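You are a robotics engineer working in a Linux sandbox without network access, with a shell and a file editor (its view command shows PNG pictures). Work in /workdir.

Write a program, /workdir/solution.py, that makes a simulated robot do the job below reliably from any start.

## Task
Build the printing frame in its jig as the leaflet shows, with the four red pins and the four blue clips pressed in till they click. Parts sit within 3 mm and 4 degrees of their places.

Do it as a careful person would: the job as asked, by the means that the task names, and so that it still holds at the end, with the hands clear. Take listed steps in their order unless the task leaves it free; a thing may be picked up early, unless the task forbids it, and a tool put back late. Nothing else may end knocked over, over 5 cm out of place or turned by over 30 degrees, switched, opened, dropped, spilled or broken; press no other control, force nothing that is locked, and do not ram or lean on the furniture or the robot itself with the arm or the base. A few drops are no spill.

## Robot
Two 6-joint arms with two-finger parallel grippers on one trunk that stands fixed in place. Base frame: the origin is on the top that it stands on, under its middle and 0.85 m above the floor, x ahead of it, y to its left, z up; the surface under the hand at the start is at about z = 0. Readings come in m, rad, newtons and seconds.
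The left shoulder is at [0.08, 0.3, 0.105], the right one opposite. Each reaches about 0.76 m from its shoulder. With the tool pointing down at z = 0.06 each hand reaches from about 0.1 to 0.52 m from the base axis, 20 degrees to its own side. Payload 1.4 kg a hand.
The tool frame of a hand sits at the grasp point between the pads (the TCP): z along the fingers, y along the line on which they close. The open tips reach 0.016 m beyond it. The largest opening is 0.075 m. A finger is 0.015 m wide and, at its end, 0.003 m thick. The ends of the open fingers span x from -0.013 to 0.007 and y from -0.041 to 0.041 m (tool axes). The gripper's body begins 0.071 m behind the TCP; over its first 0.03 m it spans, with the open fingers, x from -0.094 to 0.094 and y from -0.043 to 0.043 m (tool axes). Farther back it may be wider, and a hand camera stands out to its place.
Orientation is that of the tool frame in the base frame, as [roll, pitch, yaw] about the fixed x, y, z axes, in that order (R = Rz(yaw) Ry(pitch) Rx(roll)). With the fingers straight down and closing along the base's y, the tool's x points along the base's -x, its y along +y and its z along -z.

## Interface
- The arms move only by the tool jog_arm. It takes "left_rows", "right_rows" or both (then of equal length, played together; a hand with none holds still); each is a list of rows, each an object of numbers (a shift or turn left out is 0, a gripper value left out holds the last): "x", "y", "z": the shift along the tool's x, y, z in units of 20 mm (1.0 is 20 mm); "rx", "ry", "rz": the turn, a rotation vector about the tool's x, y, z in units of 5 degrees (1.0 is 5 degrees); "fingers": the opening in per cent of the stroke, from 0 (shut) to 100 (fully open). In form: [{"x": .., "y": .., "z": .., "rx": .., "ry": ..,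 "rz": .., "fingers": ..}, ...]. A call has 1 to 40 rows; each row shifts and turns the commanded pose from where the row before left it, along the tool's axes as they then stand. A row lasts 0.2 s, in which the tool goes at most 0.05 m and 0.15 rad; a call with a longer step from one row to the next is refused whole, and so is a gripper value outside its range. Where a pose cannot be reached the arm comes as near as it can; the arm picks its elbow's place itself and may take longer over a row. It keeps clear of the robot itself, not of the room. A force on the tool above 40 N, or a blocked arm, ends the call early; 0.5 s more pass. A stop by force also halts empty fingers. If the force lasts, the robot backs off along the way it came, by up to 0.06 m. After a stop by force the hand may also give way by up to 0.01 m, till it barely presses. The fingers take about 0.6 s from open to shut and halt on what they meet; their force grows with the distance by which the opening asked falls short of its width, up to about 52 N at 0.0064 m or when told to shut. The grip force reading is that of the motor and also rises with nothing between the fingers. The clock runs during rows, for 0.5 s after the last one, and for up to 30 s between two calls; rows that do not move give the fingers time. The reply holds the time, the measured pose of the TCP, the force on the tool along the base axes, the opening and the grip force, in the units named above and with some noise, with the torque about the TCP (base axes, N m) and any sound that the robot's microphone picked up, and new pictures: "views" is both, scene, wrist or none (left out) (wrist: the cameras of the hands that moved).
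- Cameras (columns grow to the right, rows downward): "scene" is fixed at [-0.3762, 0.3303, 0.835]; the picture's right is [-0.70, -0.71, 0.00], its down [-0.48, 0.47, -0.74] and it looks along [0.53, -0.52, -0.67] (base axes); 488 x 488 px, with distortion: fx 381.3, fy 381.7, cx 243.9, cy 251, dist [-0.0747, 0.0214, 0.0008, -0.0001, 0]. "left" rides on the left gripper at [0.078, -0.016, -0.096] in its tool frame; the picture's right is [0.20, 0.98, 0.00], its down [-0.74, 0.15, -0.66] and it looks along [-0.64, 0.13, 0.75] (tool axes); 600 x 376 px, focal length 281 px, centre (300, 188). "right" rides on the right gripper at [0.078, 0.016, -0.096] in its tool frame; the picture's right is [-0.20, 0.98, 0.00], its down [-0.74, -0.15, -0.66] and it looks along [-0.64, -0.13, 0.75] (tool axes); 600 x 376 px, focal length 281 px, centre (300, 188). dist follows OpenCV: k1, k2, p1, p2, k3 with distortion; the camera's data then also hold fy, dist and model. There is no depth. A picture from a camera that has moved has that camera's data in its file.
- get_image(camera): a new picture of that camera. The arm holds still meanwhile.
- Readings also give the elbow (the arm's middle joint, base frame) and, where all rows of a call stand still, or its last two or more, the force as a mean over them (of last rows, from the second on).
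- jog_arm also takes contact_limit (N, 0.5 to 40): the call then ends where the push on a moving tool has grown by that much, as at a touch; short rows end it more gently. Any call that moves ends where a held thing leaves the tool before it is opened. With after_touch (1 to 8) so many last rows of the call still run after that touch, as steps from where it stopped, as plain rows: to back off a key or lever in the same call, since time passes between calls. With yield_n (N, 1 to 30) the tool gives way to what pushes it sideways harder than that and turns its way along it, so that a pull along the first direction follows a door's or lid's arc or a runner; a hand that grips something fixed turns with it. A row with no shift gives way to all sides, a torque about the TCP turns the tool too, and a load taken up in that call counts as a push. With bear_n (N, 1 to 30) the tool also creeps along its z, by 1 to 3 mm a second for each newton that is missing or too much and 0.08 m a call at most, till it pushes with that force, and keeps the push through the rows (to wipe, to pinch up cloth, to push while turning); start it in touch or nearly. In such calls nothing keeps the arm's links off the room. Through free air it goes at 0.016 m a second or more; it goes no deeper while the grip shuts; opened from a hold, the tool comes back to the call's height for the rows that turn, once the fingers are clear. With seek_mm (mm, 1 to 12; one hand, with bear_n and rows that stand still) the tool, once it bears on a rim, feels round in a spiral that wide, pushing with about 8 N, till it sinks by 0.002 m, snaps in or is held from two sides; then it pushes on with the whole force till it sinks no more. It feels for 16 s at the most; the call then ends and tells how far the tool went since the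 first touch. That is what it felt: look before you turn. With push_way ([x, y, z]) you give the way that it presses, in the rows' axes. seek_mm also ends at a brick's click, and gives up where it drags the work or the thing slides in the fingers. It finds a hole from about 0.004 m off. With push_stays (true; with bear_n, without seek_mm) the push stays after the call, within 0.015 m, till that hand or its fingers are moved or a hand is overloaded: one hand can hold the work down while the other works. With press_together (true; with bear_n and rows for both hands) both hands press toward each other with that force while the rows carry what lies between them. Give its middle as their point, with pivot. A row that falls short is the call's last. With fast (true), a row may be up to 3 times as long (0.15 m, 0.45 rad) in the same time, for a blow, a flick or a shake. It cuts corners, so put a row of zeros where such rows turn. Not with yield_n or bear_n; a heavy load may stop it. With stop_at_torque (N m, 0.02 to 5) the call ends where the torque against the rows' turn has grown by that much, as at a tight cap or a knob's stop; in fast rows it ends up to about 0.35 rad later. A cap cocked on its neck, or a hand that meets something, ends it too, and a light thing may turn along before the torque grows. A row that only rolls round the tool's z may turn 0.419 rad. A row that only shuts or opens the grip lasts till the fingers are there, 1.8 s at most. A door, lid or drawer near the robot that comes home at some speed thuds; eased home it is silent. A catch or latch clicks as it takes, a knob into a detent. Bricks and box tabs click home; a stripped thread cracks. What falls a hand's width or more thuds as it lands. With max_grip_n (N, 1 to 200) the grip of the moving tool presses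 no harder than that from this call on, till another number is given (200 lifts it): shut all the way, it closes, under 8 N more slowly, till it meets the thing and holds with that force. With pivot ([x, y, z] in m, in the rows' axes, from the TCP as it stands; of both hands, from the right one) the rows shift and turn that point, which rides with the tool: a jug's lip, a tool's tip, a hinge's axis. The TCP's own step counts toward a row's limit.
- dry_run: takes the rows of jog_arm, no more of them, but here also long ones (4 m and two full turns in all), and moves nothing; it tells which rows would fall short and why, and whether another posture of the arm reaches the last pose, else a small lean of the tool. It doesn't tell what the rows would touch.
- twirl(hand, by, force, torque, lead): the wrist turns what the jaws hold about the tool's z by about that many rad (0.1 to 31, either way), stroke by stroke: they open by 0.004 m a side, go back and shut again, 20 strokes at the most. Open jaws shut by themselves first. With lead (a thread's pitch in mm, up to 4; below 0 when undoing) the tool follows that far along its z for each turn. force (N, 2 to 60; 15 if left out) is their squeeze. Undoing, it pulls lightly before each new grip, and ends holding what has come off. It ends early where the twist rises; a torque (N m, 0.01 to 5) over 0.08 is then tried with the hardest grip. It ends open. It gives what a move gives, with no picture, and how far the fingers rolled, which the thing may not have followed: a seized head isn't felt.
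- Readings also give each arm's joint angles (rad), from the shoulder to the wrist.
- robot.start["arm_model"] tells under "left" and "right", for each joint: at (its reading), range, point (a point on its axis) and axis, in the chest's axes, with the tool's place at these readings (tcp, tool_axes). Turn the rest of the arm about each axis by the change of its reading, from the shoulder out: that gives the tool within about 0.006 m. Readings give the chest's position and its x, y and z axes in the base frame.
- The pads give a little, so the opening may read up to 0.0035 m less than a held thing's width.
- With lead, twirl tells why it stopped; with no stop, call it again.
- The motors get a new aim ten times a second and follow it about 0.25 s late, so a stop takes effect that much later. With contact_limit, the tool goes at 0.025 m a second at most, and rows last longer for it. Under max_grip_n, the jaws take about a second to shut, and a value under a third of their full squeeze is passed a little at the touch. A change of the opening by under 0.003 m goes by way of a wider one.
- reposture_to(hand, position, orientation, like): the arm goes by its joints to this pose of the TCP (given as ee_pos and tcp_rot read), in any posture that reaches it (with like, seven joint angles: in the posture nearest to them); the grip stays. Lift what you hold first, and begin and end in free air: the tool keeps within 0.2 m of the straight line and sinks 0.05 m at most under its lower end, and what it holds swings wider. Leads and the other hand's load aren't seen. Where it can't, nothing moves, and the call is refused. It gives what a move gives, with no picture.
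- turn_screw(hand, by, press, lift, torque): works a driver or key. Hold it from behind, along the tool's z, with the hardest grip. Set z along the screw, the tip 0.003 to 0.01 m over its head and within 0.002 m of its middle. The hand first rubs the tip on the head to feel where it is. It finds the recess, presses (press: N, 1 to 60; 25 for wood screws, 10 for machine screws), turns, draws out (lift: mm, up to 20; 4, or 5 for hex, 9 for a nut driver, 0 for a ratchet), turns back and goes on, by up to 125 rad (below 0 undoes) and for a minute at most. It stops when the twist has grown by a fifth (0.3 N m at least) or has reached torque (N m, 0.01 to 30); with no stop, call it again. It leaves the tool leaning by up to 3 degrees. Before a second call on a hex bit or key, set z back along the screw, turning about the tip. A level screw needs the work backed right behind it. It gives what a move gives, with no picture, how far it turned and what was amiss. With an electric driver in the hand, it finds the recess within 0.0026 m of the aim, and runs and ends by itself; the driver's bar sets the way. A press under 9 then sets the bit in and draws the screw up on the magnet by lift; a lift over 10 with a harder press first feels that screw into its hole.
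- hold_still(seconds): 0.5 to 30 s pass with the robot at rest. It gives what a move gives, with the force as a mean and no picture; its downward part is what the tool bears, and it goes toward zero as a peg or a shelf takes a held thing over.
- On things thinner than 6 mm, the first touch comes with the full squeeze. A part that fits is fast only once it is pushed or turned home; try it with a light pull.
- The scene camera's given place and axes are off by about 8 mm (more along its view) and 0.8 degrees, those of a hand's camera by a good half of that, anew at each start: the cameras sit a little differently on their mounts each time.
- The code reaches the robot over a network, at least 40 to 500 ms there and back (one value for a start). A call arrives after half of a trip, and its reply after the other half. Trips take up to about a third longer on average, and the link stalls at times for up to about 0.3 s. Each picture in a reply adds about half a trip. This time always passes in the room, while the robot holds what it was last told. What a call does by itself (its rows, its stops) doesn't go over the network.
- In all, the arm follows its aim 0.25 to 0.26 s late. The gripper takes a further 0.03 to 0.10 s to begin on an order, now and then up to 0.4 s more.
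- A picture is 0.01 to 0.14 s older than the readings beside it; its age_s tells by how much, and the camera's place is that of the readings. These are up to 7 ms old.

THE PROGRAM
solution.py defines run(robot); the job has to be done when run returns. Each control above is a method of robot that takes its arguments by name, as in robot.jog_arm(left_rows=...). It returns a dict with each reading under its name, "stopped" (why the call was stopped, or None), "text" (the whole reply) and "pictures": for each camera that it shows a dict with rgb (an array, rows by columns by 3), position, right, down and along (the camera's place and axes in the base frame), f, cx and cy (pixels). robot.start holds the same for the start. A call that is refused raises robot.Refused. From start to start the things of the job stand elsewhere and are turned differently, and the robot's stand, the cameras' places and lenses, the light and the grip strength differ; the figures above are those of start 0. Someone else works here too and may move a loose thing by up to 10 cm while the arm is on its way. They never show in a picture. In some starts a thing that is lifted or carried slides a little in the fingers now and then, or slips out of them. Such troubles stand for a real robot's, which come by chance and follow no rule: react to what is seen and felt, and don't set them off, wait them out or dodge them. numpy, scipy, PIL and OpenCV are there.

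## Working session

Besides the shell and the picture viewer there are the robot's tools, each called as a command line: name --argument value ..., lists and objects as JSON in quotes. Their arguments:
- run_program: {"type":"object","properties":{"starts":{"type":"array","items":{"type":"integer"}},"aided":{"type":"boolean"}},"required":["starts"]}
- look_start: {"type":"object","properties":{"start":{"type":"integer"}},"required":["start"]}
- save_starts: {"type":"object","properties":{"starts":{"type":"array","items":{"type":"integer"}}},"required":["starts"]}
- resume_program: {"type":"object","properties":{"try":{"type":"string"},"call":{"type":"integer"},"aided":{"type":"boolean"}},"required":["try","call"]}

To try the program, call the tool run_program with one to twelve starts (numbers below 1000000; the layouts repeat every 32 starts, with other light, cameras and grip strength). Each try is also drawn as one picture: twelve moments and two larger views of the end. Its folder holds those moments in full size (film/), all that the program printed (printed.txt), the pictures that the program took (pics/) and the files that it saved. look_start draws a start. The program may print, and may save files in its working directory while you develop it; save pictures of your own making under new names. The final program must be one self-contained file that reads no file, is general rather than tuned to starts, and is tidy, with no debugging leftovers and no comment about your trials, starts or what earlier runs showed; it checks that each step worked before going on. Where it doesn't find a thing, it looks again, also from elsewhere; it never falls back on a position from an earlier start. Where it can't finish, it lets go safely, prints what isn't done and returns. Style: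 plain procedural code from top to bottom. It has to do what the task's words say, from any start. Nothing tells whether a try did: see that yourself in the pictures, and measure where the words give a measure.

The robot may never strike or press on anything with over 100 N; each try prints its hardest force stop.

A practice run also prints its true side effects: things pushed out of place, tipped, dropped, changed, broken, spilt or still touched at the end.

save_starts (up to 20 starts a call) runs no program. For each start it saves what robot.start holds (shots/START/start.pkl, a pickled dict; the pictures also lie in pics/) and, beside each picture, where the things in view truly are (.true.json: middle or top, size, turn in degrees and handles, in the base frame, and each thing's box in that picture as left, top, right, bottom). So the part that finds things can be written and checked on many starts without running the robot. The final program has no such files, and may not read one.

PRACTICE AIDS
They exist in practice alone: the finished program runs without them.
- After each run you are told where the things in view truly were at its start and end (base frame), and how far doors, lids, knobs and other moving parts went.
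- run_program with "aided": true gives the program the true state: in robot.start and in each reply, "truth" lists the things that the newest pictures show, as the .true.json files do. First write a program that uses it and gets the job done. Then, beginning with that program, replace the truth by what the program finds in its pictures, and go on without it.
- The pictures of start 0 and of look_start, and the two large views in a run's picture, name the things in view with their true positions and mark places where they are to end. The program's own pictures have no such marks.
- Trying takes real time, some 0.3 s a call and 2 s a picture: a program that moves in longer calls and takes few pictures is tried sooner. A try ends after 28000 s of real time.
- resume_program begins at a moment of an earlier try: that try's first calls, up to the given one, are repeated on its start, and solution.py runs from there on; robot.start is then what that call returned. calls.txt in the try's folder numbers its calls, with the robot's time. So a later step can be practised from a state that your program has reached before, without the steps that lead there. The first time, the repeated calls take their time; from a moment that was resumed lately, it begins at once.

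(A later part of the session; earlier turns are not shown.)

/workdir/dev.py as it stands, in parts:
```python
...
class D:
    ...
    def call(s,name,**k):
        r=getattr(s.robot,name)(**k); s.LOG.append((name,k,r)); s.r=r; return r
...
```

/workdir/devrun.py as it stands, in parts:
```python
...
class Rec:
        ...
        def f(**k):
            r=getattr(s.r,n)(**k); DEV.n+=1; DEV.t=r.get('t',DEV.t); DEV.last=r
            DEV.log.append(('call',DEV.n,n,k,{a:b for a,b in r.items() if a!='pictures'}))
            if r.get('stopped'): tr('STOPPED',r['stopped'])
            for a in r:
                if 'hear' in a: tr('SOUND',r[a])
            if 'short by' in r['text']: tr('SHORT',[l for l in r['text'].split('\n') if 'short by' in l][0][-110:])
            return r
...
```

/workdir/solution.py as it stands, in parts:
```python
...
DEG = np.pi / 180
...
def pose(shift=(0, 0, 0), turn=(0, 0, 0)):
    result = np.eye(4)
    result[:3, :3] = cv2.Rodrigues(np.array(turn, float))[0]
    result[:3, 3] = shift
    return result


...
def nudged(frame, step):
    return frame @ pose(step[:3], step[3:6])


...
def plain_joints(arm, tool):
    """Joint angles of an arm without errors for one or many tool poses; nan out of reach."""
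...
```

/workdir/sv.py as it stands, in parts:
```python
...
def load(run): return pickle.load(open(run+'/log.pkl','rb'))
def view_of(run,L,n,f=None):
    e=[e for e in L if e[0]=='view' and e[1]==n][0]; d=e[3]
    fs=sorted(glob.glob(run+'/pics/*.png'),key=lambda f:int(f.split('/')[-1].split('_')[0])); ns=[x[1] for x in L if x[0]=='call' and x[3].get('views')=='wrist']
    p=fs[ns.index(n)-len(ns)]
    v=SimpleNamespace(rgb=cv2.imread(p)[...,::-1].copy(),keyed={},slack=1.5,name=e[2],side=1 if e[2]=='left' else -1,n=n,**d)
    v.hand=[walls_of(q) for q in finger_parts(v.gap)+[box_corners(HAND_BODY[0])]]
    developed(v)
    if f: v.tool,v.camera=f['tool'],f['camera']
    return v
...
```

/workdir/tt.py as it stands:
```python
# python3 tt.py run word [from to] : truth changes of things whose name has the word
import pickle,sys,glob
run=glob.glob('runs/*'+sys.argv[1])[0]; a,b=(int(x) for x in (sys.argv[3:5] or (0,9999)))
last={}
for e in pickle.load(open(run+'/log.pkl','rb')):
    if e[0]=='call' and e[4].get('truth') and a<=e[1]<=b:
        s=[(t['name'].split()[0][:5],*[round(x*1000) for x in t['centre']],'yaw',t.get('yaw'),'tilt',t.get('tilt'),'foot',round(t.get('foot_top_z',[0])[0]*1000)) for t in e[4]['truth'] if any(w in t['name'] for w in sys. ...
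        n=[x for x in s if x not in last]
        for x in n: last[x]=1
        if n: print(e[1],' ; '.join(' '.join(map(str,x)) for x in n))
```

View /workdir/v/a.png

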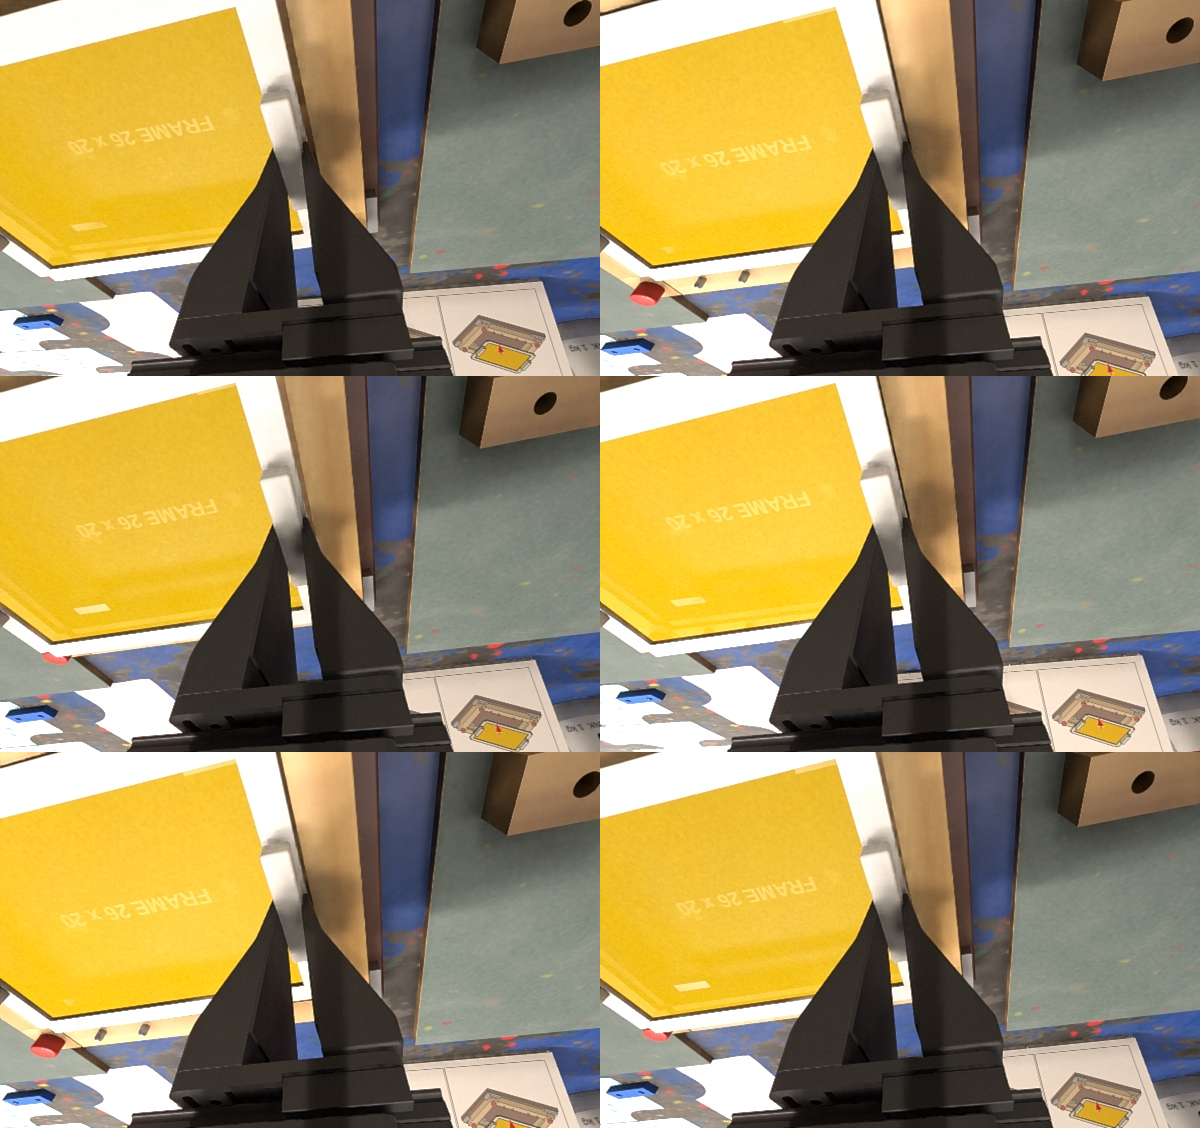

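```bash
cd /workdir && export OMP_NUM_THREADS=1 && cat > t32.py <<'E'
# t32.py RUN arm call [call..]: commanded joint aims, row by row
import sys,pickle,glob
exec(open('solution.py').read().split('"""dev helpers')[0])
np.set_printoptions(precision=3,suppress=True,linewidth=200)
run=glob.glob('runs/*'+sys.argv[1])[0]; name=sys.argv[2]; calls=list(map(int,sys.argv[3:]))
arm=SimpleNamespace(side=1 if name=='left' else -1)
cmd=None
for e in pickle.load(open(run+'/log.pkl','rb')):
    if e[0]!='call': continue
    if e[2]=='reposture_to' and e[3]['hand']==name:
        cmd=pose(e[3]['position'],Rotation.from_euler('xyz',e[3]['orientation']).as_rotvec())
    for r in e[3].get(name+'_rows',[]):
        cmd=nudged(cmd,np.r_[[r.get(k,0)*.02 for k in 'xyz'],[r.get(k,0)*5*DEG for k in ('rx','ry','rz')]])
        if e[1] in calls: print(e[1],cmd[:3,3],plain_joints(arm,cmd))
    if e[1] in calls:
        x=e[4]; t=pose(x[name+'_ee_pos'],Rotation.from_euler('xyz',x[name+'_tcp_rot']).as_rotvec()); print('   got',t[:3,3],plain_joints(arm,t),x[name+'_force'],x['t'])
E
python3 t32.py 027_start82 right 485 486 488 | tail -32
```

```text
485 [ 0.482 -0.46   0.116] [-0.196  0.641  1.065  1.203  1.255 -0.59 ]
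485 [ 0.487 -0.469  0.116] [-0.204  0.667  1.032  1.208  1.246 -0.664]
485 [ 0.492 -0.477  0.115] [-0.212  0.693  0.998  1.214  1.236 -0.739]
485 [ 0.496 -0.486  0.115] [-0.22   0.718  0.965  1.22   1.227 -0.813]
485 [ 0.501 -0.494  0.115] [-0.228  0.744  0.932  1.225  1.218 -0.887]
485 [ 0.506 -0.502  0.114] [-0.235  0.769  0.9    1.231  1.209 -0.959]
485 [ 0.51  -0.51   0.113] [-0.243  0.794  0.868  1.236  1.2   -1.032]
485 [ 0.515 -0.517  0.113] [-0.25   0.818  0.837  1.242  1.191 -1.101]
485 [ 0.519 -0.525  0.112] [-0.257  0.841  0.806  1.247  1.182 -1.17 ]
485 [ 0.527 -0.538  0.11 ] [-0.271  0.887  0.748  1.257  1.166 -1.302]
485 [ 0.534 -0.551  0.107] [-0.284  0.929  0.693  1.266  1.15  -1.424]
485 [ 0.54  -0.561  0.105] [-0.296  0.967  0.643  1.275  1.136 -1.536]
485 [ 0.545 -0.571  0.103] [-0.307  1.002  0.599  1.282  1.124 -1.636]
485 [ 0.55  -0.578  0.1  ] [-0.316  1.032  0.56   1.289  1.113 -1.723]
485 [ 0.553 -0.585  0.098] [-0.323  1.057  0.528  1.295  1.104 -1.795]
485 [ 0.556 -0.589  0.096] [-0.33   1.076  0.502  1.299  1.097 -1.853]
485 [ 0.557 -0.593  0.094] [-0.334  1.091  0.484  1.302  1.091 -1.894]
485 [ 0.558 -0.595  0.094] [-0.337  1.099  0.473  1.304  1.088 -1.919]
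485 [ 0.559 -0.596  0.093] [-0.337  1.102  0.469  1.304  1.088 -1.928]
485 [ 0.562 -0.597  0.121] [-0.337  1.026  0.526  1.246  1.088 -1.928]
485 [ 0.563 -0.597  0.095] [-0.337  1.065  0.546  1.231  1.088 -1.928]
485 [ 0.561 -0.596  0.068] [-0.337  1.103  0.566  1.217  1.088 -1.928]
485 [ 0.561 -0.596  0.056] [-0.337  1.111  0.597  1.193  1.088 -1.928]
   got [ 0.558 -0.591  0.039] [-0.329  1.163  0.549  1.244  1.087 -1.91 ] [7.4, -1.0, 1.6] 1448.8
486 [ 0.56  -0.596  0.05 ] [-0.337  1.115  0.607  1.185  1.088 -1.928]
486 [ 0.56  -0.596  0.05 ] [-0.337  1.115  0.607  1.185  1.088 -1.928]
   got [ 0.559 -0.592  0.039] [-0.33   1.151  0.575  1.22   1.086 -1.913] [3.5, 0.5, 0.7] 1449.9
488 [ 0.559 -0.596  0.041] [-0.337  1.163  0.541  1.237  1.088 -1.928]
488 [ 0.559 -0.596  0.048] [-0.337  1.177  0.49   1.274  1.088 -1.928]
488 [ 0.555 -0.594  0.047] [-0.337  1.21   0.42   1.344  1.088 -1.928]
488 [ 0.555 -0.594  0.047] [-0.337  1.21   0.42   1.344  1.088 -1.928]
   got [ 0.57  -0.596  0.057] [-0.327  1.202  0.423  1.264  1.069 -1.912] [-19.5, 8.4, 1.0] 1452.5
```

```bash
cd /workdir && for r in runs/027_* runs/026_* runs/025_*; do awk -v r=$r '/ drive /{ for(i=1;i<=NF;i++) if($i=="dq") k=i; j2=$(k+2); if (j2>22 ) print r, $1,$3,$4,$5,"err",$7,$8,$9,"dq",$(k+1),$(k+2),$(k+3),$(k+4),$(k+5),$(k+6),$NF }' $r/trace.txt; done | head -60
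```

```text
runs/027_start66 33 drive r 42 err 3.4 7.0 1.6 dq 4 30 -57 -6 -1 3 -+--++
runs/027_start82 454 drive r 38 err 18.5 -1.9 21.3 dq -5 56 -15 15 -9 -10 -++---
runs/027_start82 486 drive r 32 err -11.6 5.1 25.9 dq -3 60 -6 6 -20 -4 -++---
runs/027_start82 552 drive r 37 err -7.7 1.4 12.5 dq 0 25 4 -1 1 1 +++-+-
runs/025_start18 28 drive r 28 err -3.2 -0.1 2.3 dq -2 24 -34 25 -2 -0 ++-+-+
runs/025_start18 153 drive r 26 err -14.9 2.7 31.4 dq -1 50 31 -20 0 -5 +++---
runs/025_start6 25 drive r 16 err 1.1 1.7 1.5 dq 3 27 -51 24 -3 0 -+-+++awk: fatal: cannot open file `runs/026_start0/trace.txt' for reading: No such file or directory
awk: fatal: cannot open file `runs/026_start1/trace.txt' for reading: No such file or directory
awk: fatal: cannot open file `runs/026_start2/trace.txt' for reading: No such file or directory
```

```bash
cd /workdir && export OMP_NUM_THREADS=1 && python3 t32.py 027_start82 right 454 | tail -14;  python3 t32.py 027_start82 right 551 552 | tail -12; python3 t32.py 025_start18 right 152 153 | tail -16; awk '$1>=450 && $1<=458' runs/027_start82/trace.txt | cut -c1-150;  awk '$1>=151 && $1<=156' runs/025_start18/trace.txt | cut -c1-150
```

```text
454 [ 0.534 -0.648  0.137] [-0.593  0.894  0.609  0.936  1.363  0.242]
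454 [ 0.534 -0.662  0.129] [-0.607  0.937  0.567  0.929  1.352  0.218]
454 [ 0.534 -0.673  0.122] [-0.619  0.974  0.53   0.922  1.343  0.198]
454 [ 0.533 -0.682  0.116] [-0.628  1.005  0.5    0.917  1.335  0.181]
454 [ 0.532 -0.69   0.111] [-0.636  1.029  0.476  0.913  1.329  0.167]
454 [ 0.532 -0.695  0.107] [-0.642  1.046  0.459  0.91   1.325  0.158]
454 [ 0.531 -0.698  0.105] [-0.645  1.056  0.449  0.908  1.322  0.152]
454 [ 0.531 -0.699  0.104] [-0.647  1.06   0.445  0.908  1.322  0.152]
454 [ 0.527 -0.696  0.087] [-0.647  1.06   0.497  0.899  1.322  0.152]
454 [ 0.526 -0.695  0.076] [-0.647  1.064  0.525  0.88   1.322  0.152]
454 [ 0.526 -0.695  0.065] [-0.647  1.072  0.547  0.866  1.322  0.152]
454 [ 0.526 -0.695  0.061] [-0.647  1.076  0.554  0.86   1.322  0.152]
454 [ 0.526 -0.695  0.061] [-0.647  1.076  0.554  0.86   1.322  0.152]
   got [ 0.528 -0.685  0.053] [-0.636  1.104  0.518  0.902  1.333  0.165] [3.0, -2.7, 0.6] 1355.6
552 [ 0.556 -0.576  0.085] [-0.313  1.08   0.516  1.298  1.131 -1.734]
552 [ 0.559 -0.574  0.084] [-0.309  1.081  0.517  1.302  1.131 -1.805]
552 [ 0.561 -0.573  0.084] [-0.306  1.081  0.519  1.305  1.131 -1.86 ]
552 [ 0.563 -0.571  0.083] [-0.304  1.083  0.52   1.307  1.132 -1.9  ]
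552 [ 0.565 -0.571  0.083] [-0.303  1.083  0.52   1.307  1.132 -1.925]
552 [ 0.564 -0.571  0.083] [-0.303  1.083  0.521  1.309  1.132 -1.933]
552 [ 0.573 -0.573  0.081] [-0.303  1.084  0.536  1.254  1.132 -1.933]
552 [ 0.572 -0.573  0.069] [-0.303  1.09   0.567  1.231  1.132 -1.933]
552 [ 0.572 -0.573  0.058] [-0.303  1.099  0.591  1.213  1.132 -1.933]
552 [ 0.571 -0.573  0.053] [-0.303  1.103  0.599  1.206  1.132 -1.933]
552 [ 0.571 -0.573  0.053] [-0.303  1.103  0.599  1.206  1.132 -1.933]
   got [ 0.566 -0.579  0.059] [-0.312  1.097  0.594  1.218  1.116 -1.913] [2.1, -1.2, 1.8] 1636.2
152 [ 0.541 -0.082  0.097] [ 0.604  0.952  0.645  1.354  1.253 -1.496]
152 [ 0.54  -0.066  0.097] [ 0.633  0.97   0.619  1.356  1.242 -1.552]
152 [ 0.539 -0.051  0.097] [ 0.661  0.987  0.593  1.359  1.231 -1.607]
152 [ 0.537 -0.037  0.096] [ 0.686  1.003  0.571  1.361  1.222 -1.656]
152 [ 0.534 -0.023  0.096] [ 0.71   1.019  0.548  1.363  1.213 -1.705]
152 [0.529 0.001 0.095] [ 0.752  1.046  0.51   1.367  1.197 -1.788]
152 [0.524 0.02  0.095] [ 0.786  1.067  0.479  1.37   1.184 -1.854]
152 [0.519 0.034 0.094] [ 0.81   1.082  0.457  1.372  1.175 -1.902]
152 [0.516 0.042 0.094] [ 0.825  1.092  0.444  1.372  1.17  -1.931]
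152 [0.515 0.045 0.093] [ 0.83   1.095  0.439  1.373  1.168 -1.941]
152 [0.518 0.048 0.082] [ 0.83   1.098  0.481  1.325  1.168 -1.941]
152 [0.518 0.048 0.076] [ 0.83   1.104  0.492  1.318  1.168 -1.941]
152 [0.517 0.048 0.073] [ 0.83   1.107  0.497  1.314  1.168 -1.941]
   got [0.513 0.042 0.046] [ 0.824  1.155  0.489  1.34   1.184 -1.928] [5.1, 5.4, 0.4] 582.3
153 [0.517 0.048 0.073] [ 0.83   1.107  0.497  1.314  1.168 -1.941]
   got [0.515 0.044 0.054] [ 0.824  1.129  0.512  1.315  1.185 -1.93 ] [0.8, -0.2, -0.8] 583.2
450 1330s   drive r 7 err 1.6 -1.3 1.1 | 0.4 0.7 0.0 dq -1 5 1 8 -1 -1 bias -3 -11 10 -3 -6 -5 way ---+-+
451 1336s   drive r 19 err 0.8 -2.8 1.4 | 0.3 -0.2 -0.0 dq 6 -8 9 1 -5 4 bias -4 -9 7 -4 -5 -6 way --++++
452 1340s   drive r 11 err -0.8 -6.6 1.4 | 0.9 -0.6 0.9 dq 10 -14 5 23 -5 15 bias -7 -5 6 -7 -4 -10 way --++++
453 1346s   drive r 17 err -1.2 1.2 0.4 | -0.1 -0.4 -0.3 dq 4 2 -1 -7 -6 -2 bias -8 -6 6 -6 -2 -9 way +-----
453 1346s   fit frame pic 451 q0.77/260 1.1 0.0 1.0 | 0.1 0.2 0.1
453 1346s   fit frame pic 452 q0.70/343 0.1 -0.9 1.7 | -0.1 -0.1 0.1
453 1346s   fit frame pic 453 q0.76/270 3.2 -0.6 1.4 | -0.1 -0.0 0.1
453 1346s   fit mesh pic 451 452 453 q0.96/687 -0.3 -0.6 -2.2 | -1.0 -0.7 0.2
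453 1346s sits mesh True -0.5 -0.8 0.5 | -1.1 0.0 -0.6
453 1346s CHECKPOINT mesh
453 1346s plan clip 524 -699 9 tilt 9 right cost 14.7 skew 10 tooltilt 36 open 41 866
454 1356s   drive r 38 err 18.5 -1.9 21.3 | 1.0 3.0 -1.1 dq -5 56 -15 15 -9 -10 bias -6 -10 10 -9 0 -6 way -++---
454 1356s   fit clip pic 454 q0.96/137 -3.6 -0.5 2.5 | 0.9 -0.5 0.0
454 1356s plan clip 527 -702 11 tilt 10 right cost 18.7 skew 22 tooltilt 42 open 53 866
455 1360s   drive r 12 err -0.6 -3.0 -1.9 | 0.3 -0.2 -0.0 dq -4 -9 10 -4 -3 -3 bias -5 -7 7 -8 1 -5 way --+-+-
455 1360s   fit clip pic 455 q0.90/156 2.9 0.5 -1.7 | 0.2 0.1 0.1
455 1360s plan clip 525 -700 10 tilt 10 right cost 14.4 skew 22 tooltilt 34 open 45 866
456 1364s   drive r 11 err 7.4 -0.6 7.3 | 0.2 1.3 -0.0 dq -2 17 -1 7 -4 0 bias -5 -11 8 -10 2 -5 way ++-+-+
456 1364s   fit clip pic 456 q0.87/149 -4.5 -1.3 2.5 | 0.2 0.2 -0.1
456 1364s plan clip 529 -703 12 tilt 10 right cost 18.8 skew 22 tooltilt 42 open 53 866
457 1369s   drive r 11 err -6.7 -3.0 -4.3 | 0.3 -1.0 0.1 dq -3 -7 -10 -1 -1 -2 bias -4 -9 10 -10 2 -5 way --+-+-
458 1371s   drive r 6 err 3.2 1.2 2.2 | -0.2 0.3 -0.1 dq 1 3 7 -4 2 -1 bias -4 -10 8 -9 1 -5 way -++-+-
151 573s   drive r 7 err 1.8 -1.9 -1.3 | 0.7 0.2 0.1 dq 0 -4 1 8 -11 2 bias -3 -3 1 1 3 -0 way ---+--
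151 573s CHECKPOINT pin
151 573s plan pin 513 30 18 tilt 5 right cost 3.4 skew 0 tooltilt 25 open 34 18
153 583s   drive r 26 err -14.9 2.7 31.4 | -3.0 -1.3 -1.6 dq -1 50 31 -20 0 -5 bias -3 -6 -3 5 3 1 way +++---
153 583s   fit pin pic 153 q0.17/6 0.6 -8.4 1.2 | 1.6 -5.4 -0.1
153 583s STUCK the pin is no longer where it was
155 586s   drive r 2 err -4.7 -1.1 10.1 | -0.3 -0.2 -0.3 dq 0 -9 60 -45 1 -2 bias -3 -4 -7 9 3 1 way ++-+--
```

```bash
cd /workdir && export OMP_NUM_THREADS=1 && cat > t33.py <<'E'
import sys,pickle,glob
exec(open('solution.py').read().split('"""dev helpers')[0])
np.set_printoptions(precision=3,suppress=True,linewidth=200)
R=[]
for run in glob.glob('runs/02[57]_*'):
  try: L=pickle.load(open(run+'/log.pkl','rb'))
  except Exception: continue
  for name in ('left','right'):
    arm=SimpleNamespace(side=1 if name=='left' else -1); cmd=None
    for e in L:
        if e[0]!='call': continue
        if e[2]=='reposture_to' and e[3]['hand']==name:
            cmd=pose(e[3]['position'],Rotation.from_euler('xyz',e[3]['orientation']).as_rotvec())
        rows=e[3].get(name+'_rows',[]); C=[]
        for r in rows:
            cmd=nudged(cmd,np.r_[[r.get(k,0)*.02 for k in 'xyz'],[r.get(k,0)*5*DEG for k in ('rx','ry','rz')]]); C.append(cmd)
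        if len(rows)>3 and not e[4]['stopped']:
            q=plain_joints(arm,np.array(C)); x=e[4]; t=pose(x[name+'_ee_pos'],Rotation.from_euler('xyz',x[name+'_tcp_rot']).as_rotvec()); g=plain_joints(arm,t)
            if q[:,2].min()<0.75 and q[:,2].argmin()>0: R.append((q[:,2].min(),q[-1,2],q[-1,1],*(g-q[-1])[1:4]*1000,q[:,1].max()-q[-1,1],q[-1,1]-q[0,1],q[-1,5],e[1],int(run.split('start')[1])))
R=np.array(sorted(R))
print(len(R))
for r in R[:70]: print('minj3 %.3f j3 %.3f j2 %.2f  got-aim %4.0f %4.0f %4.0f  j2peak %.3f j2move %5.2f j6 %5.2f call %d s%d'%tuple(r))
E
python3 t33.py
```

```text
190
minj3 0.420 j3 0.506 j2 1.07  got-aim  -23   22  -16  j2peak 0.003 j2move -0.00 j6 -1.32 call 551 s82
minj3 0.420 j3 1.807 j2 0.10  got-aim   15   -5   10  j2peak 1.041 j2move -0.99 j6  0.25 call 563 s82
minj3 0.420 j3 2.145 j2 -0.17  got-aim   23  -15   32  j2peak 1.261 j2move -1.21 j6  0.10 call 371 s84
minj3 0.420 j3 0.563 j2 1.05  got-aim  -34   13    4  j2peak 0.000 j2move  0.04 j6  0.85 call 62 s23
minj3 0.420 j3 0.422 j2 1.12  got-aim  -30   21  -21  j2peak 0.000 j2move  0.08 j6  0.87 call 550 s82
minj3 0.420 j3 0.653 j2 0.83  got-aim   38  -14  -21  j2peak 0.289 j2move -0.29 j6  1.65 call 539 s6
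minj3 0.420 j3 0.420 j2 1.17  got-aim  -19   -3  -21  j2peak 0.000 j2move  0.12 j6  0.20 call 538 s6
minj3 0.420 j3 0.617 j2 1.05  got-aim   22   58   -6  j2peak 0.118 j2move -0.01 j6 -1.85 call 245 s0
minj3 0.420 j3 0.420 j2 1.21  got-aim   -9    3  -80  j2peak 0.000 j2move  0.05 j6 -1.93 call 488 s82
minj3 0.420 j3 0.420 j2 1.12  got-aim  -52   77  -43  j2peak 0.000 j2move  0.19 j6 -0.22 call 459 s87
minj3 0.420 j3 0.574 j2 1.03  got-aim  -57   40    7  j2peak 0.000 j2move  0.78 j6  0.40 call 385 s87
minj3 0.420 j3 1.730 j2 0.32  got-aim  -30   -9   27  j2peak 0.702 j2move -0.64 j6 -0.04 call 397 s87
minj3 0.420 j3 0.420 j2 1.10  got-aim  -35   63  -36  j2peak 0.000 j2move  0.11 j6  0.93 call 61 s23
minj3 0.420 j3 1.623 j2 0.29  got-aim   31  -15   17  j2peak 0.769 j2move -0.72 j6 -1.08 call 322 s71
minj3 0.422 j3 1.672 j2 0.22  got-aim   31  -14   22  j2peak 0.820 j2move -0.76 j6 -1.68 call 73 s23
minj3 0.422 j3 0.483 j2 1.09  got-aim  -29   19   10  j2peak 0.000 j2move  0.98 j6  0.93 call 59 s23
minj3 0.423 j3 0.506 j2 1.09  got-aim  -47   58  -25  j2peak 0.000 j2move  0.08 j6 -0.71 call 549 s82
minj3 0.424 j3 0.559 j2 1.17  got-aim  -27   15   10  j2peak 0.000 j2move  1.17 j6 -1.98 call 421 s81
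minj3 0.424 j3 1.506 j2 0.06  got-aim   30  -22   17  j2peak 1.059 j2move -1.06 j6 -0.71 call 156 s18
minj3 0.425 j3 0.489 j2 1.11  got-aim  -27   29    4  j2peak 0.000 j2move  0.92 j6  0.87 call 548 s82
minj3 0.427 j3 0.704 j2 0.89  got-aim   28    7   25  j2peak 0.188 j2move -0.18 j6  0.63 call 462 s87
minj3 0.429 j3 1.870 j2 -0.02  got-aim   19   -5   32  j2peak 1.088 j2move -1.05 j6  0.02 call 281 s90
minj3 0.431 j3 2.271 j2 -0.11  got-aim  -17   15   -9  j2peak 1.257 j2move -1.26 j6 -0.65 call 429 s81
minj3 0.431 j3 0.431 j2 1.09  got-aim  -60   59  -10  j2peak 0.000 j2move  1.28 j6 -0.77 call 316 s84
minj3 0.436 j3 1.679 j2 0.18  got-aim   40  -29   30  j2peak 0.806 j2move -0.74 j6 -0.18 call 135 s8
minj3 0.436 j3 1.470 j2 0.34  got-aim   34  -14   16  j2peak 0.625 j2move -0.57 j6  0.02 call 210 s82
minj3 0.437 j3 0.437 j2 1.10  got-aim  -77   97  -69  j2peak 0.000 j2move  0.86 j6  0.30 call 270 s90
minj3 0.439 j3 0.484 j2 1.04  got-aim  -50   51   -4  j2peak 0.000 j2move  1.42 j6  0.47 call 419 s87
minj3 0.439 j3 0.497 j2 1.11  got-aim   47   -8   26  j2peak 0.000 j2move  0.69 j6 -1.94 call 152 s18
minj3 0.440 j3 0.683 j2 0.92  got-aim   28    8   12  j2peak 0.117 j2move  0.83 j6  0.89 call 60 s87
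minj3 0.440 j3 0.629 j2 1.02  got-aim  -38   11    8  j2peak 0.000 j2move  0.02 j6  0.85 call 60 s23
minj3 0.441 j3 1.633 j2 0.28  got-aim   25  -11  -10  j2peak 0.785 j2move -0.75 j6 -1.13 call 634 s5
minj3 0.441 j3 1.853 j2 -0.19  got-aim   21   24  -26  j2peak 1.346 j2move -1.31 j6 -0.65 call 246 s0
minj3 0.441 j3 0.757 j2 0.87  got-aim   44  -13   24  j2peak 0.134 j2move  0.84 j6 -0.21 call 315 s0
minj3 0.445 j3 0.554 j2 1.08  got-aim   28  -36   42  j2peak 0.000 j2move  1.66 j6  0.15 call 454 s82
minj3 0.446 j3 0.579 j2 1.10  got-aim  -25   -4   22  j2peak 0.000 j2move  0.45 j6  0.07 call 541 s6
minj3 0.446 j3 0.601 j2 0.91  got-aim   50  -43   39  j2peak 0.094 j2move  0.18 j6  0.12 call 130 s8
minj3 0.446 j3 1.468 j2 0.37  got-aim   34  -14   23  j2peak 0.656 j2move -0.62 j6 -0.98 call 610 s6
minj3 0.455 j3 0.455 j2 1.06  got-aim  -43   58  -32  j2peak 0.000 j2move  0.31 j6 -1.69 call 461 s87
minj3 0.455 j3 0.685 j2 0.89  got-aim   14   35   -1  j2peak 0.109 j2move  0.58 j6 -0.38 call 333 s90
minj3 0.458 j3 0.630 j2 1.05  got-aim  -19  -24   29  j2peak 0.000 j2move  0.93 j6 -0.45 call 288 s8
minj3 0.463 j3 0.552 j2 1.08  got-aim  -53   34    4  j2peak 0.000 j2move  1.38 j6  0.12 call 359 s84
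minj3 0.464 j3 0.465 j2 1.04  got-aim   -8  -27    4  j2peak 0.000 j2move  0.25 j6  0.15 call 166 s0
minj3 0.465 j3 0.824 j2 0.84  got-aim   34   -4   23  j2peak 0.131 j2move -0.13 j6  0.80 call 317 s84
minj3 0.468 j3 0.539 j2 1.09  got-aim  -30  -12   22  j2peak 0.000 j2move  1.25 j6 -0.06 call 623 s5
minj3 0.469 j3 0.597 j2 1.11  got-aim   52  -48   51  j2peak 0.000 j2move  0.93 j6 -1.93 call 485 s82
minj3 0.472 j3 0.653 j2 1.04  got-aim   29   29   21  j2peak 0.109 j2move  0.65 j6 -1.88 call 234 s0
minj3 0.473 j3 0.950 j2 0.68  got-aim   32   -2   23  j2peak 0.331 j2move -0.33 j6 -1.75 call 460 s87
minj3 0.475 j3 0.527 j2 1.01  got-aim  -29   11    8  j2peak 0.000 j2move  1.17 j6  0.73 call 310 s71
minj3 0.477 j3 0.540 j2 1.01  got-aim   44  -34    7  j2peak 0.119 j2move -0.12 j6 -1.98 call 491 s82
minj3 0.478 j3 1.710 j2 0.27  got-aim  -12  -18   25  j2peak 0.762 j2move -0.73 j6 -1.71 call 66 s87
minj3 0.478 j3 1.495 j2 0.32  got-aim   27   -9   22  j2peak 0.650 j2move -0.57 j6  0.14 call 136 s6
minj3 0.479 j3 0.479 j2 0.98  got-aim   -6  -16    4  j2peak 0.000 j2move  0.91 j6  1.80 call 28 s18
minj3 0.480 j3 0.480 j2 1.06  got-aim  -63   87  -50  j2peak 0.000 j2move  0.04 j6  0.41 call 396 s87
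minj3 0.481 j3 0.838 j2 0.87  got-aim   45  -15   26  j2peak 0.155 j2move -0.16 j6 -0.06 call 455 s82
minj3 0.483 j3 1.927 j2 -0.04  got-aim   24  -17   29  j2peak 1.129 j2move -1.12 j6 -0.37 call 549 s6
minj3 0.483 j3 0.821 j2 0.88  got-aim   49  -32   30  j2peak 0.123 j2move -0.12 j6 -0.07 call 457 s82
minj3 0.484 j3 0.484 j2 1.08  got-aim   -9   15   -6  j2peak 0.000 j2move  0.13 j6 -0.01 call 456 s82
minj3 0.485 j3 0.639 j2 0.86  got-aim   25   14    6  j2peak 0.108 j2move  1.27 j6 -0.19 call 201 s82
minj3 0.485 j3 0.610 j2 1.00  got-aim  -33    2   16  j2peak 0.000 j2move  1.33 j6  0.73 call 602 s6
minj3 0.486 j3 0.547 j2 1.10  got-aim  -23  -12   21  j2peak 0.000 j2move  0.85 j6  0.03 call 570 s6
minj3 0.490 j3 0.490 j2 1.02  got-aim  -30   24  -18  j2peak 0.000 j2move  0.53 j6  1.54 call 494 s82
minj3 0.490 j3 0.541 j2 1.14  got-aim  -14  -18   38  j2peak 0.000 j2move  0.82 j6 -1.89 call 154 s0
minj3 0.491 j3 1.911 j2 -0.02  got-aim   29  -23   37  j2peak 1.055 j2move -1.06 j6  0.02 call 578 s6
minj3 0.495 j3 0.495 j2 0.98  got-aim  -12   -7   18  j2peak 0.000 j2move  1.27 j6  1.80 call 32 s66
minj3 0.495 j3 0.986 j2 0.72  got-aim   49  -44   41  j2peak 0.406 j2move -0.33 j6 -0.36 call 165 s0
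minj3 0.499 j3 0.644 j2 1.05  got-aim  -27  -27   32  j2peak 0.000 j2move  1.19 j6  0.17 call 524 s6
minj3 0.506 j3 1.540 j2 0.41  got-aim  -26   30  -28  j2peak 0.647 j2move -0.62 j6 -0.95 call 297 s8
minj3 0.509 j3 0.693 j2 0.87  got-aim   42   -8   36  j2peak 0.118 j2move  1.10 j6  0.08 call 303 s66
minj3 0.513 j3 0.780 j2 0.85  got-aim   33    0   24  j2peak 0.135 j2move  1.31 j6  0.85 call 387 s81
```

```bash
cd /workdir && cat > pv.py <<'E'
# pv.py RUN call,call,... : raw wrist pictures by call number -> v/a.png
import sys,pickle,glob,cv2,numpy as np
run=glob.glob('runs/*'+sys.argv[1])[0]; calls=[int(x) for x in sys.argv[2].split(',')]
fs=sorted(glob.glob(run+'/pics/*.png'),key=lambda f:int(f.split('/')[-1].split('_')[0]))
L=[e[1] for e in pickle.load(open(run+'/log.pkl','rb')) if e[0]=='call' and e[3].get('views')=='wrist']
fs=[f for f in fs if not f.split('/')[-1].startswith('000')]
print(len(fs),len(L))
ims=[]
for c in calls:
    im=cv2.imread(fs[L.index(c)]); cv2.putText(im,str(c),(5,25),0,.8,(0,255,0),2); ims.append(im)
if len(ims)%2: ims.append(ims[0]*0)
cv2.imwrite('v/a.png',np.vstack([np.hstack(ims[i:i+2]) for i in range(0,len(ims),2)]))
E
python3 pv.py 027_start82 454,486,488,489; head -12 sv.py
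```

```text
309 309
# python3 sv.py run pic[,pic..] [scale] : overlays of the fits made in these pictures
from dbg import *
def load(run): return pickle.load(open(run+'/log.pkl','rb'))
def view_of(run,L,n,f=None):
    e=[e for e in L if e[0]=='view' and e[1]==n][0]; d=e[3]
    fs=sorted(glob.glob(run+'/pics/*.png'),key=lambda f:int(f.split('/')[-1].split('_')[0])); ns=[x[1] for x in L if x[0]=='call' and x[3].get('views')=='wrist']
    p=fs[ns.index(n)-len(ns)]
    v=SimpleNamespace(rgb=cv2.imread(p)[...,::-1].copy(),keyed={},slack=1.5,name=e[2],side=1 if e[2]=='left' else -1,n=n,**d)
    v.hand=[walls_of(q) for q in finger_parts(v.gap)+[box_corners(HAND_BODY[0])]]
    developed(v)
    if f: v.tool,v.camera=f['tool'],f['camera']
    return v
```

View /workdir/v/a.png

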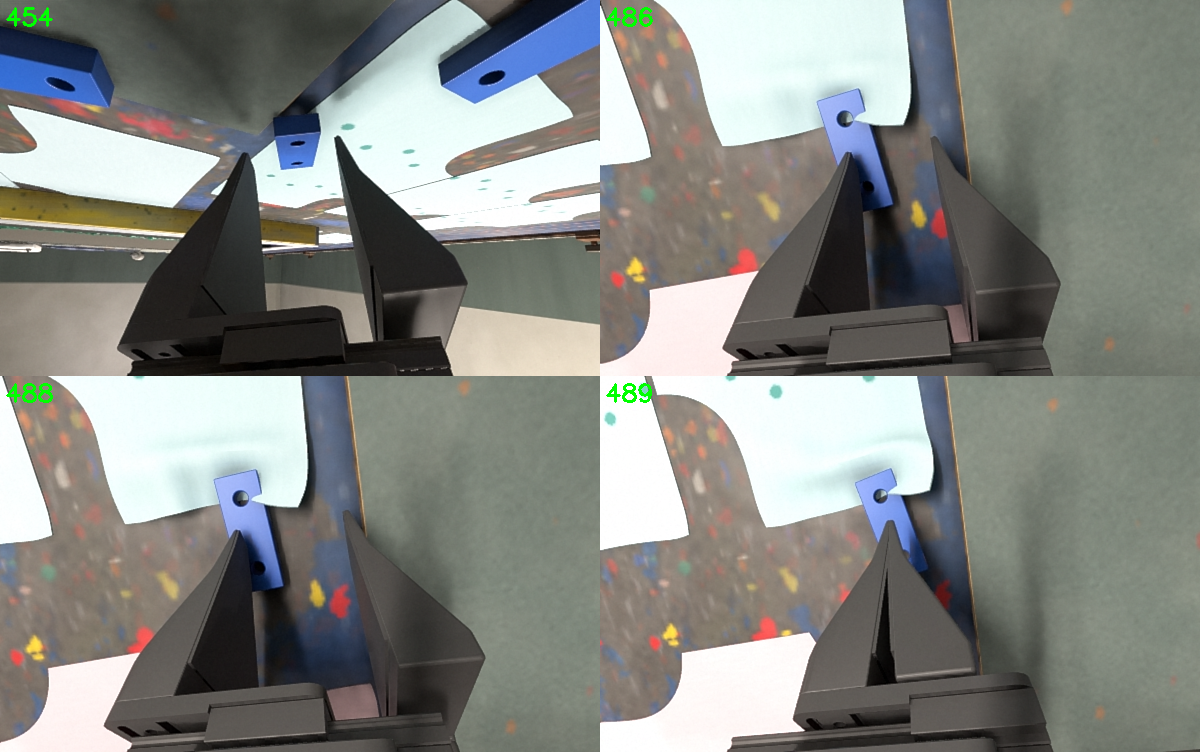

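```bash
cd /workdir && export OMP_NUM_THREADS=1 && cat > t34.py <<'E'
import sys,pickle,glob
exec(open('solution.py').read().split('"""dev helpers')[0])
R=[]
for run in glob.glob('runs/02[57]_*'):
  try: L=pickle.load(open(run+'/log.pkl','rb'))
  except Exception: continue
  D={}
  for l in open(run+'/trace.txt'):
      w=l.split()
      if 'drive' in w and 'dq' in w: k=w.index('dq'); D[int(w[0])]=(w[3],[float(x) for x in w[k+1:k+7]],[float(x) for x in w[6:9]])
  for name in ('left','right'):
    arm=SimpleNamespace(side=1 if name=='left' else -1); cmd=None; prev=9
    for e in L:
        if e[0]!='call': continue
        if e[2]=='reposture_to' and e[3]['hand']==name:
            cmd=pose(e[3]['position'],Rotation.from_euler('xyz',e[3]['orientation']).as_rotvec())
        rows=e[3].get(name+'_rows',[]); C=[]
        for r in rows:
            cmd=nudged(cmd,np.r_[[r.get(k,0)*.02 for k in 'xyz'],[r.get(k,0)*5*DEG for k in ('rx','ry','rz')]]); C.append(cmd)
        if rows:
            q=plain_joints(arm,np.array(C))[:,2]; m=min(q[-8:].min(),prev if len(rows)<6 else 9); prev=q[-6:].min() if len(rows)==40 else 9
            if e[1] in D and D[e[1]][0]==name[0]: R.append((m,*D[e[1]][1][1:4],np.linalg.norm(D[e[1]][2])))
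R=np.array(R)
for a,b in zip([.4,.45,.5,.55,.6,.65,.7,.8,1,1.5],[.45,.5,.55,.6,.65,.7,.8,1,1.5,3]):
    s=R[(R[:,0]>=a)&(R[:,0]<b)]
    print(a,len(s),'median |dq2,3,4|,err',np.median(np.abs(s[:,1:]),0),'90%',np.percentile(np.abs(s[:,1:]),90,axis=0).round(),'max',np.abs(s[:,1:]).max(0).round())
E
python3 t34.py
```

```text
0.4 21 median |dq2,3,4|,err [12.         31.         15.          9.14111591] 90% [40. 69. 45. 35.] max [ 56. 222.  67.  54.]
0.45 21 median |dq2,3,4|,err [13.         11.          9.          5.99082632] 90% [24. 50. 25. 10.] max [60. 70. 39. 29.]
0.5 16 median |dq2,3,4|,err [ 6.        14.5        8.         3.3807221] 90% [21. 37. 24. 11.] max [27. 51. 68. 15.]
0.55 20 median |dq2,3,4|,err [ 8.         16.          9.          2.86243667] 90% [16. 36. 25.  7.] max [19. 52. 29. 12.]
0.6 25 median |dq2,3,4|,err [ 7.         13.          6.          2.67020598] 90% [18. 36. 18.  5.] max [21. 46. 25.  6.]
0.65 45 median |dq2,3,4|,err [ 5.         13.          9.          2.81602557] 90% [12. 27. 16.  5.] max [17. 33. 22. 11.]
0.7 104 median |dq2,3,4|,err [5.        9.        6.        2.7838816] 90% [12. 22. 16.  5.] max [19. 49. 93. 29.]
0.8 291 median |dq2,3,4|,err [4.         7.         5.         2.28910463] 90% [ 9. 17. 14.  4.] max [21. 37. 32.  9.]
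1 1276 median |dq2,3,4|,err [3.         4.         4.         1.86010558] 90% [ 7. 12. 10.  4.] max [32. 45. 54. 14.]
1.5 4444 median |dq2,3,4|,err [3.         3.         3.         1.47309199] 90% [ 7.  8. 10.  3.] max [ 42.  37. 133.  28.]
```

```bash
cd /workdir && awk '$1>=545 && $1<=566' runs/027_start82/trace.txt | cut -c1-150 | grep -v "fit frame"; python3 tt.py 027_start82 clip,dotted 545 566 | cut -c1-200; python3 - <<'E'
import pickle
print([e[1] for e in pickle.load(open('runs/027_start82/log.pkl','rb')) if e[0]=='call' and e[3].get('views')=='wrist' and 545<e[1]<570])
E
```

```text
545 1590s SOUND pop, snap
545 1590s   push 377.5 -201.9 64.5 [-0.8, -1.5, 21.6]
547 1594s SOUND pop
547 1594s   drive r 9 err 0.4 0.4 -0.8 | -0.1 0.1 -0.0 dq -0 -1 -2 4 1 -1 bias 1 -2 0 3 1 -4 way ---+-+
547 1594s CHECKPOINT clip
547 1594s plan clip 544 -597 7 tilt 0 right cost 9.7 skew 0 tooltilt 35 open 38 2
548 1602s   drive r 29 err 9.6 -4.6 10.5 | 1.4 1.0 -0.7 dq -2 3 43 -14 -2 0 bias 1 -3 -3 7 2 -4 way -++--+
548 1602s   fit clip pic 548 q0.99/139 -4.1 -3.8 0.7 | 0.4 0.0 -0.0
548 1602s plan clip 548 -600 7 tilt 0 right cost 14.2 skew 0 tooltilt 35 open 75 866
549 1612s   drive r 25 err 6.5 2.2 6.9 | -0.6 0.3 0.2 dq -1 -18 70 -39 5 -3 bias 1 1 -7 10 1 -3 way -++-+-
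549 1612s   fit clip pic 549 q0.87/140 4.0 3.4 -1.8 | -0.6 -0.2 -0.1
549 1612s plan clip 544 -597 5 tilt 0 right cost 10.2 skew 0 tooltilt 35 open 38 866
550 1621s   drive r 26 err -0.4 -1.7 -0.4 | 0.4 -0.0 -0.1 dq -0 3 -9 11 -6 1 bias 1 -0 -5 8 2 -3 way ++-+-+
550 1621s   fit clip pic 550 q0.99/141 -8.1 -9.7 7.5 | -0.3 0.6 0.1
550 1621s plan clip 555 -603 13 tilt 1 right cost 8.4 skew 10 tooltilt 29 open 41 866
552 1636s   drive r 37 err -7.7 1.4 12.5 | -1.3 -0.6 -0.7 dq 0 25 4 -1 1 1 bias 1 -4 -6 8 2 -3 way +++-+-
553 1638s   drive r 5 err 1.1 -0.4 -3.2 | 0.3 -0.1 -0.1 dq 0 -7 -1 3 4 -4 bias 1 -2 -6 7 2 -3 way +-+-+-
554 1639s   drive r 2 err -2.7 1.8 2.8 | -0.3 -0.3 -0.2 dq 0 -5 23 -10 2 0 bias 1 -1 -10 10 1 -4 way +++--+
555 1641s   drive r 2 err -0.2 1.6 -1.2 | -0.1 -0.1 -0.1 dq 0 -8 11 1 1 -0 bias 1 1 -12 9 1 -4 way ++-+-+
556 1642s   drive r 2 err 0.5 0.1 -1.4 | -0.1 -0.0 -0.1 dq 0 2 -9 10 -0 -1 bias 1 1 -10 9 1 -4 way ++-+-+
557 1644s   drive r 5 err -1.5 0.2 3.7 | -0.7 0.2 -0.3 dq 1 19 -19 12 -7 1 bias 1 1 -10 9 1 -4 way +++--+
558 1645s   drive r 2 err 2.5 -0.6 -3.0 | 0.4 0.2 0.3 dq -1 -9 4 -5 -1 1 bias 1 1 -10 9 1 -4 way --+-++
559 1646s   drive r 2 err 3.2 -0.2 -3.7 | 0.2 0.3 0.5 dq -1 -6 -5 3 -3 5 bias 1 1 -10 9 1 -4 way -+-+++
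560 1648s   drive r 2 err -1.3 1.4 3.9 | -0.5 -0.1 -0.1 dq -2 7 0 0 -1 1 bias 1 1 -10 9 1 -4 way -++-+-
562 1651s   drive r 8 err -1.5 1.4 1.3 | -0.2 -0.2 -0.4 dq -0 -10 24 -10 3 -6 bias 1 3 -14 12 0 -4 way ++-++-
562 1651s   fit clip pic 562 q0.84/82 3.2 -0.6 -7.0 | -1.0 -5.0 2.1
562 1651s   grip gap 21.4 mid 12.9 -0.5 21.2
562 1651s goal 213 -204 42 seat
564 1666s   drive r 63 err -1.0 2.6 -3.3 | -0.4 -0.2 -0.0 dq -11 4 -13 7 -2 -8 bias 4 2 -10 10 0 -2 way --+-++
564 1666s   fit clip pic 564 q0.82/80 -0.2 -0.7 -1.0 | -1.3 1.6 1.8
564 1666s   grip gap 21.4 mid 12.4 -0.6 22.2
564 1666s   at 4.7 4.3 25.6 | -0.0 1.3 -0.7
565 1668s   drive r 4 err 1.0 1.4 -0.3 | -0.2 -0.1 -0.1 dq 7 -1 -4 -3 1 8 bias 3 3 -9 11 0 -4 way +-+--+
565 1668s   fit clip pic 565 q0.97/92 -0.1 -0.7 -0.0 | -1.3 2.4 1.4
565 1668s   grip gap 21.4 mid 12.3 -0.6 22.1
565 1668s   at -0.7 0.4 11.2 | 0.3 2.4 -0.1
566 1669s   drive r 3 err 1.0 0.2 -0.8 | -0.1 -0.0 -0.1 dq 3 -5 -3 3 1 3 bias 2 4 -9 10 -0 -5 way +--+-+
545 blue 394 -300 47 yaw 90.0 tilt 2 foot 41 ; blue 394 -200 45 yaw 90.0 tilt 3 foot 40 ; blue 227 -300 49 yaw -91.0 tilt 24 foot 40 ; blue 561 -589 5 yaw -78.0 tilt 0 foot 0
546 blue 394 -200 46 yaw 90.0 tilt 3 foot 40 ; blue 227 -300 49 yaw -91.0 tilt 23 foot 40
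547 blue 394 -300 48 yaw 90.0 tilt 4 foot 42 ; blue 394 -199 47 yaw 90.0 tilt 1 foot 41 ; blue 230 -299 47 yaw -91.0 tilt 2 foot 41
548 dotte 603 -733 1 yaw None tilt None foot 0
557 blue 563 -589 5 yaw -81.0 tilt 0 foot 0
558 blue 564 -589 5 yaw -82.0 tilt 0 foot 0
561 blue 570 -591 6 yaw -87.0 tilt 1 foot 0 ; dotte 604 -733 1 yaw None tilt None foot 0
562 blue 568 -590 42 yaw -86.0 tilt 1 foot 36 ; dotte 601 -732 7 yaw None tilt None foot 0
563 blue 230 -299 47 yaw -91.0 tilt 1 foot 41 ; blue 311 -325 86 yaw 146.0 tilt 25 foot 68 ; dotte 335 -416 28 yaw None tilt None foot 0
564 blue 234 -204 72 yaw 89.0 tilt 6 foot 64 ; dotte 294 -294 44 yaw None tilt None foot 0
565 blue 230 -199 58 yaw 90.0 tilt 4 foot 51 ; dotte 294 -292 42 yaw None tilt None foot 0
566 blue 230 -199 59 yaw 90.0 tilt 2 foot 53
[548, 549, 550, 562, 564, 565]
```

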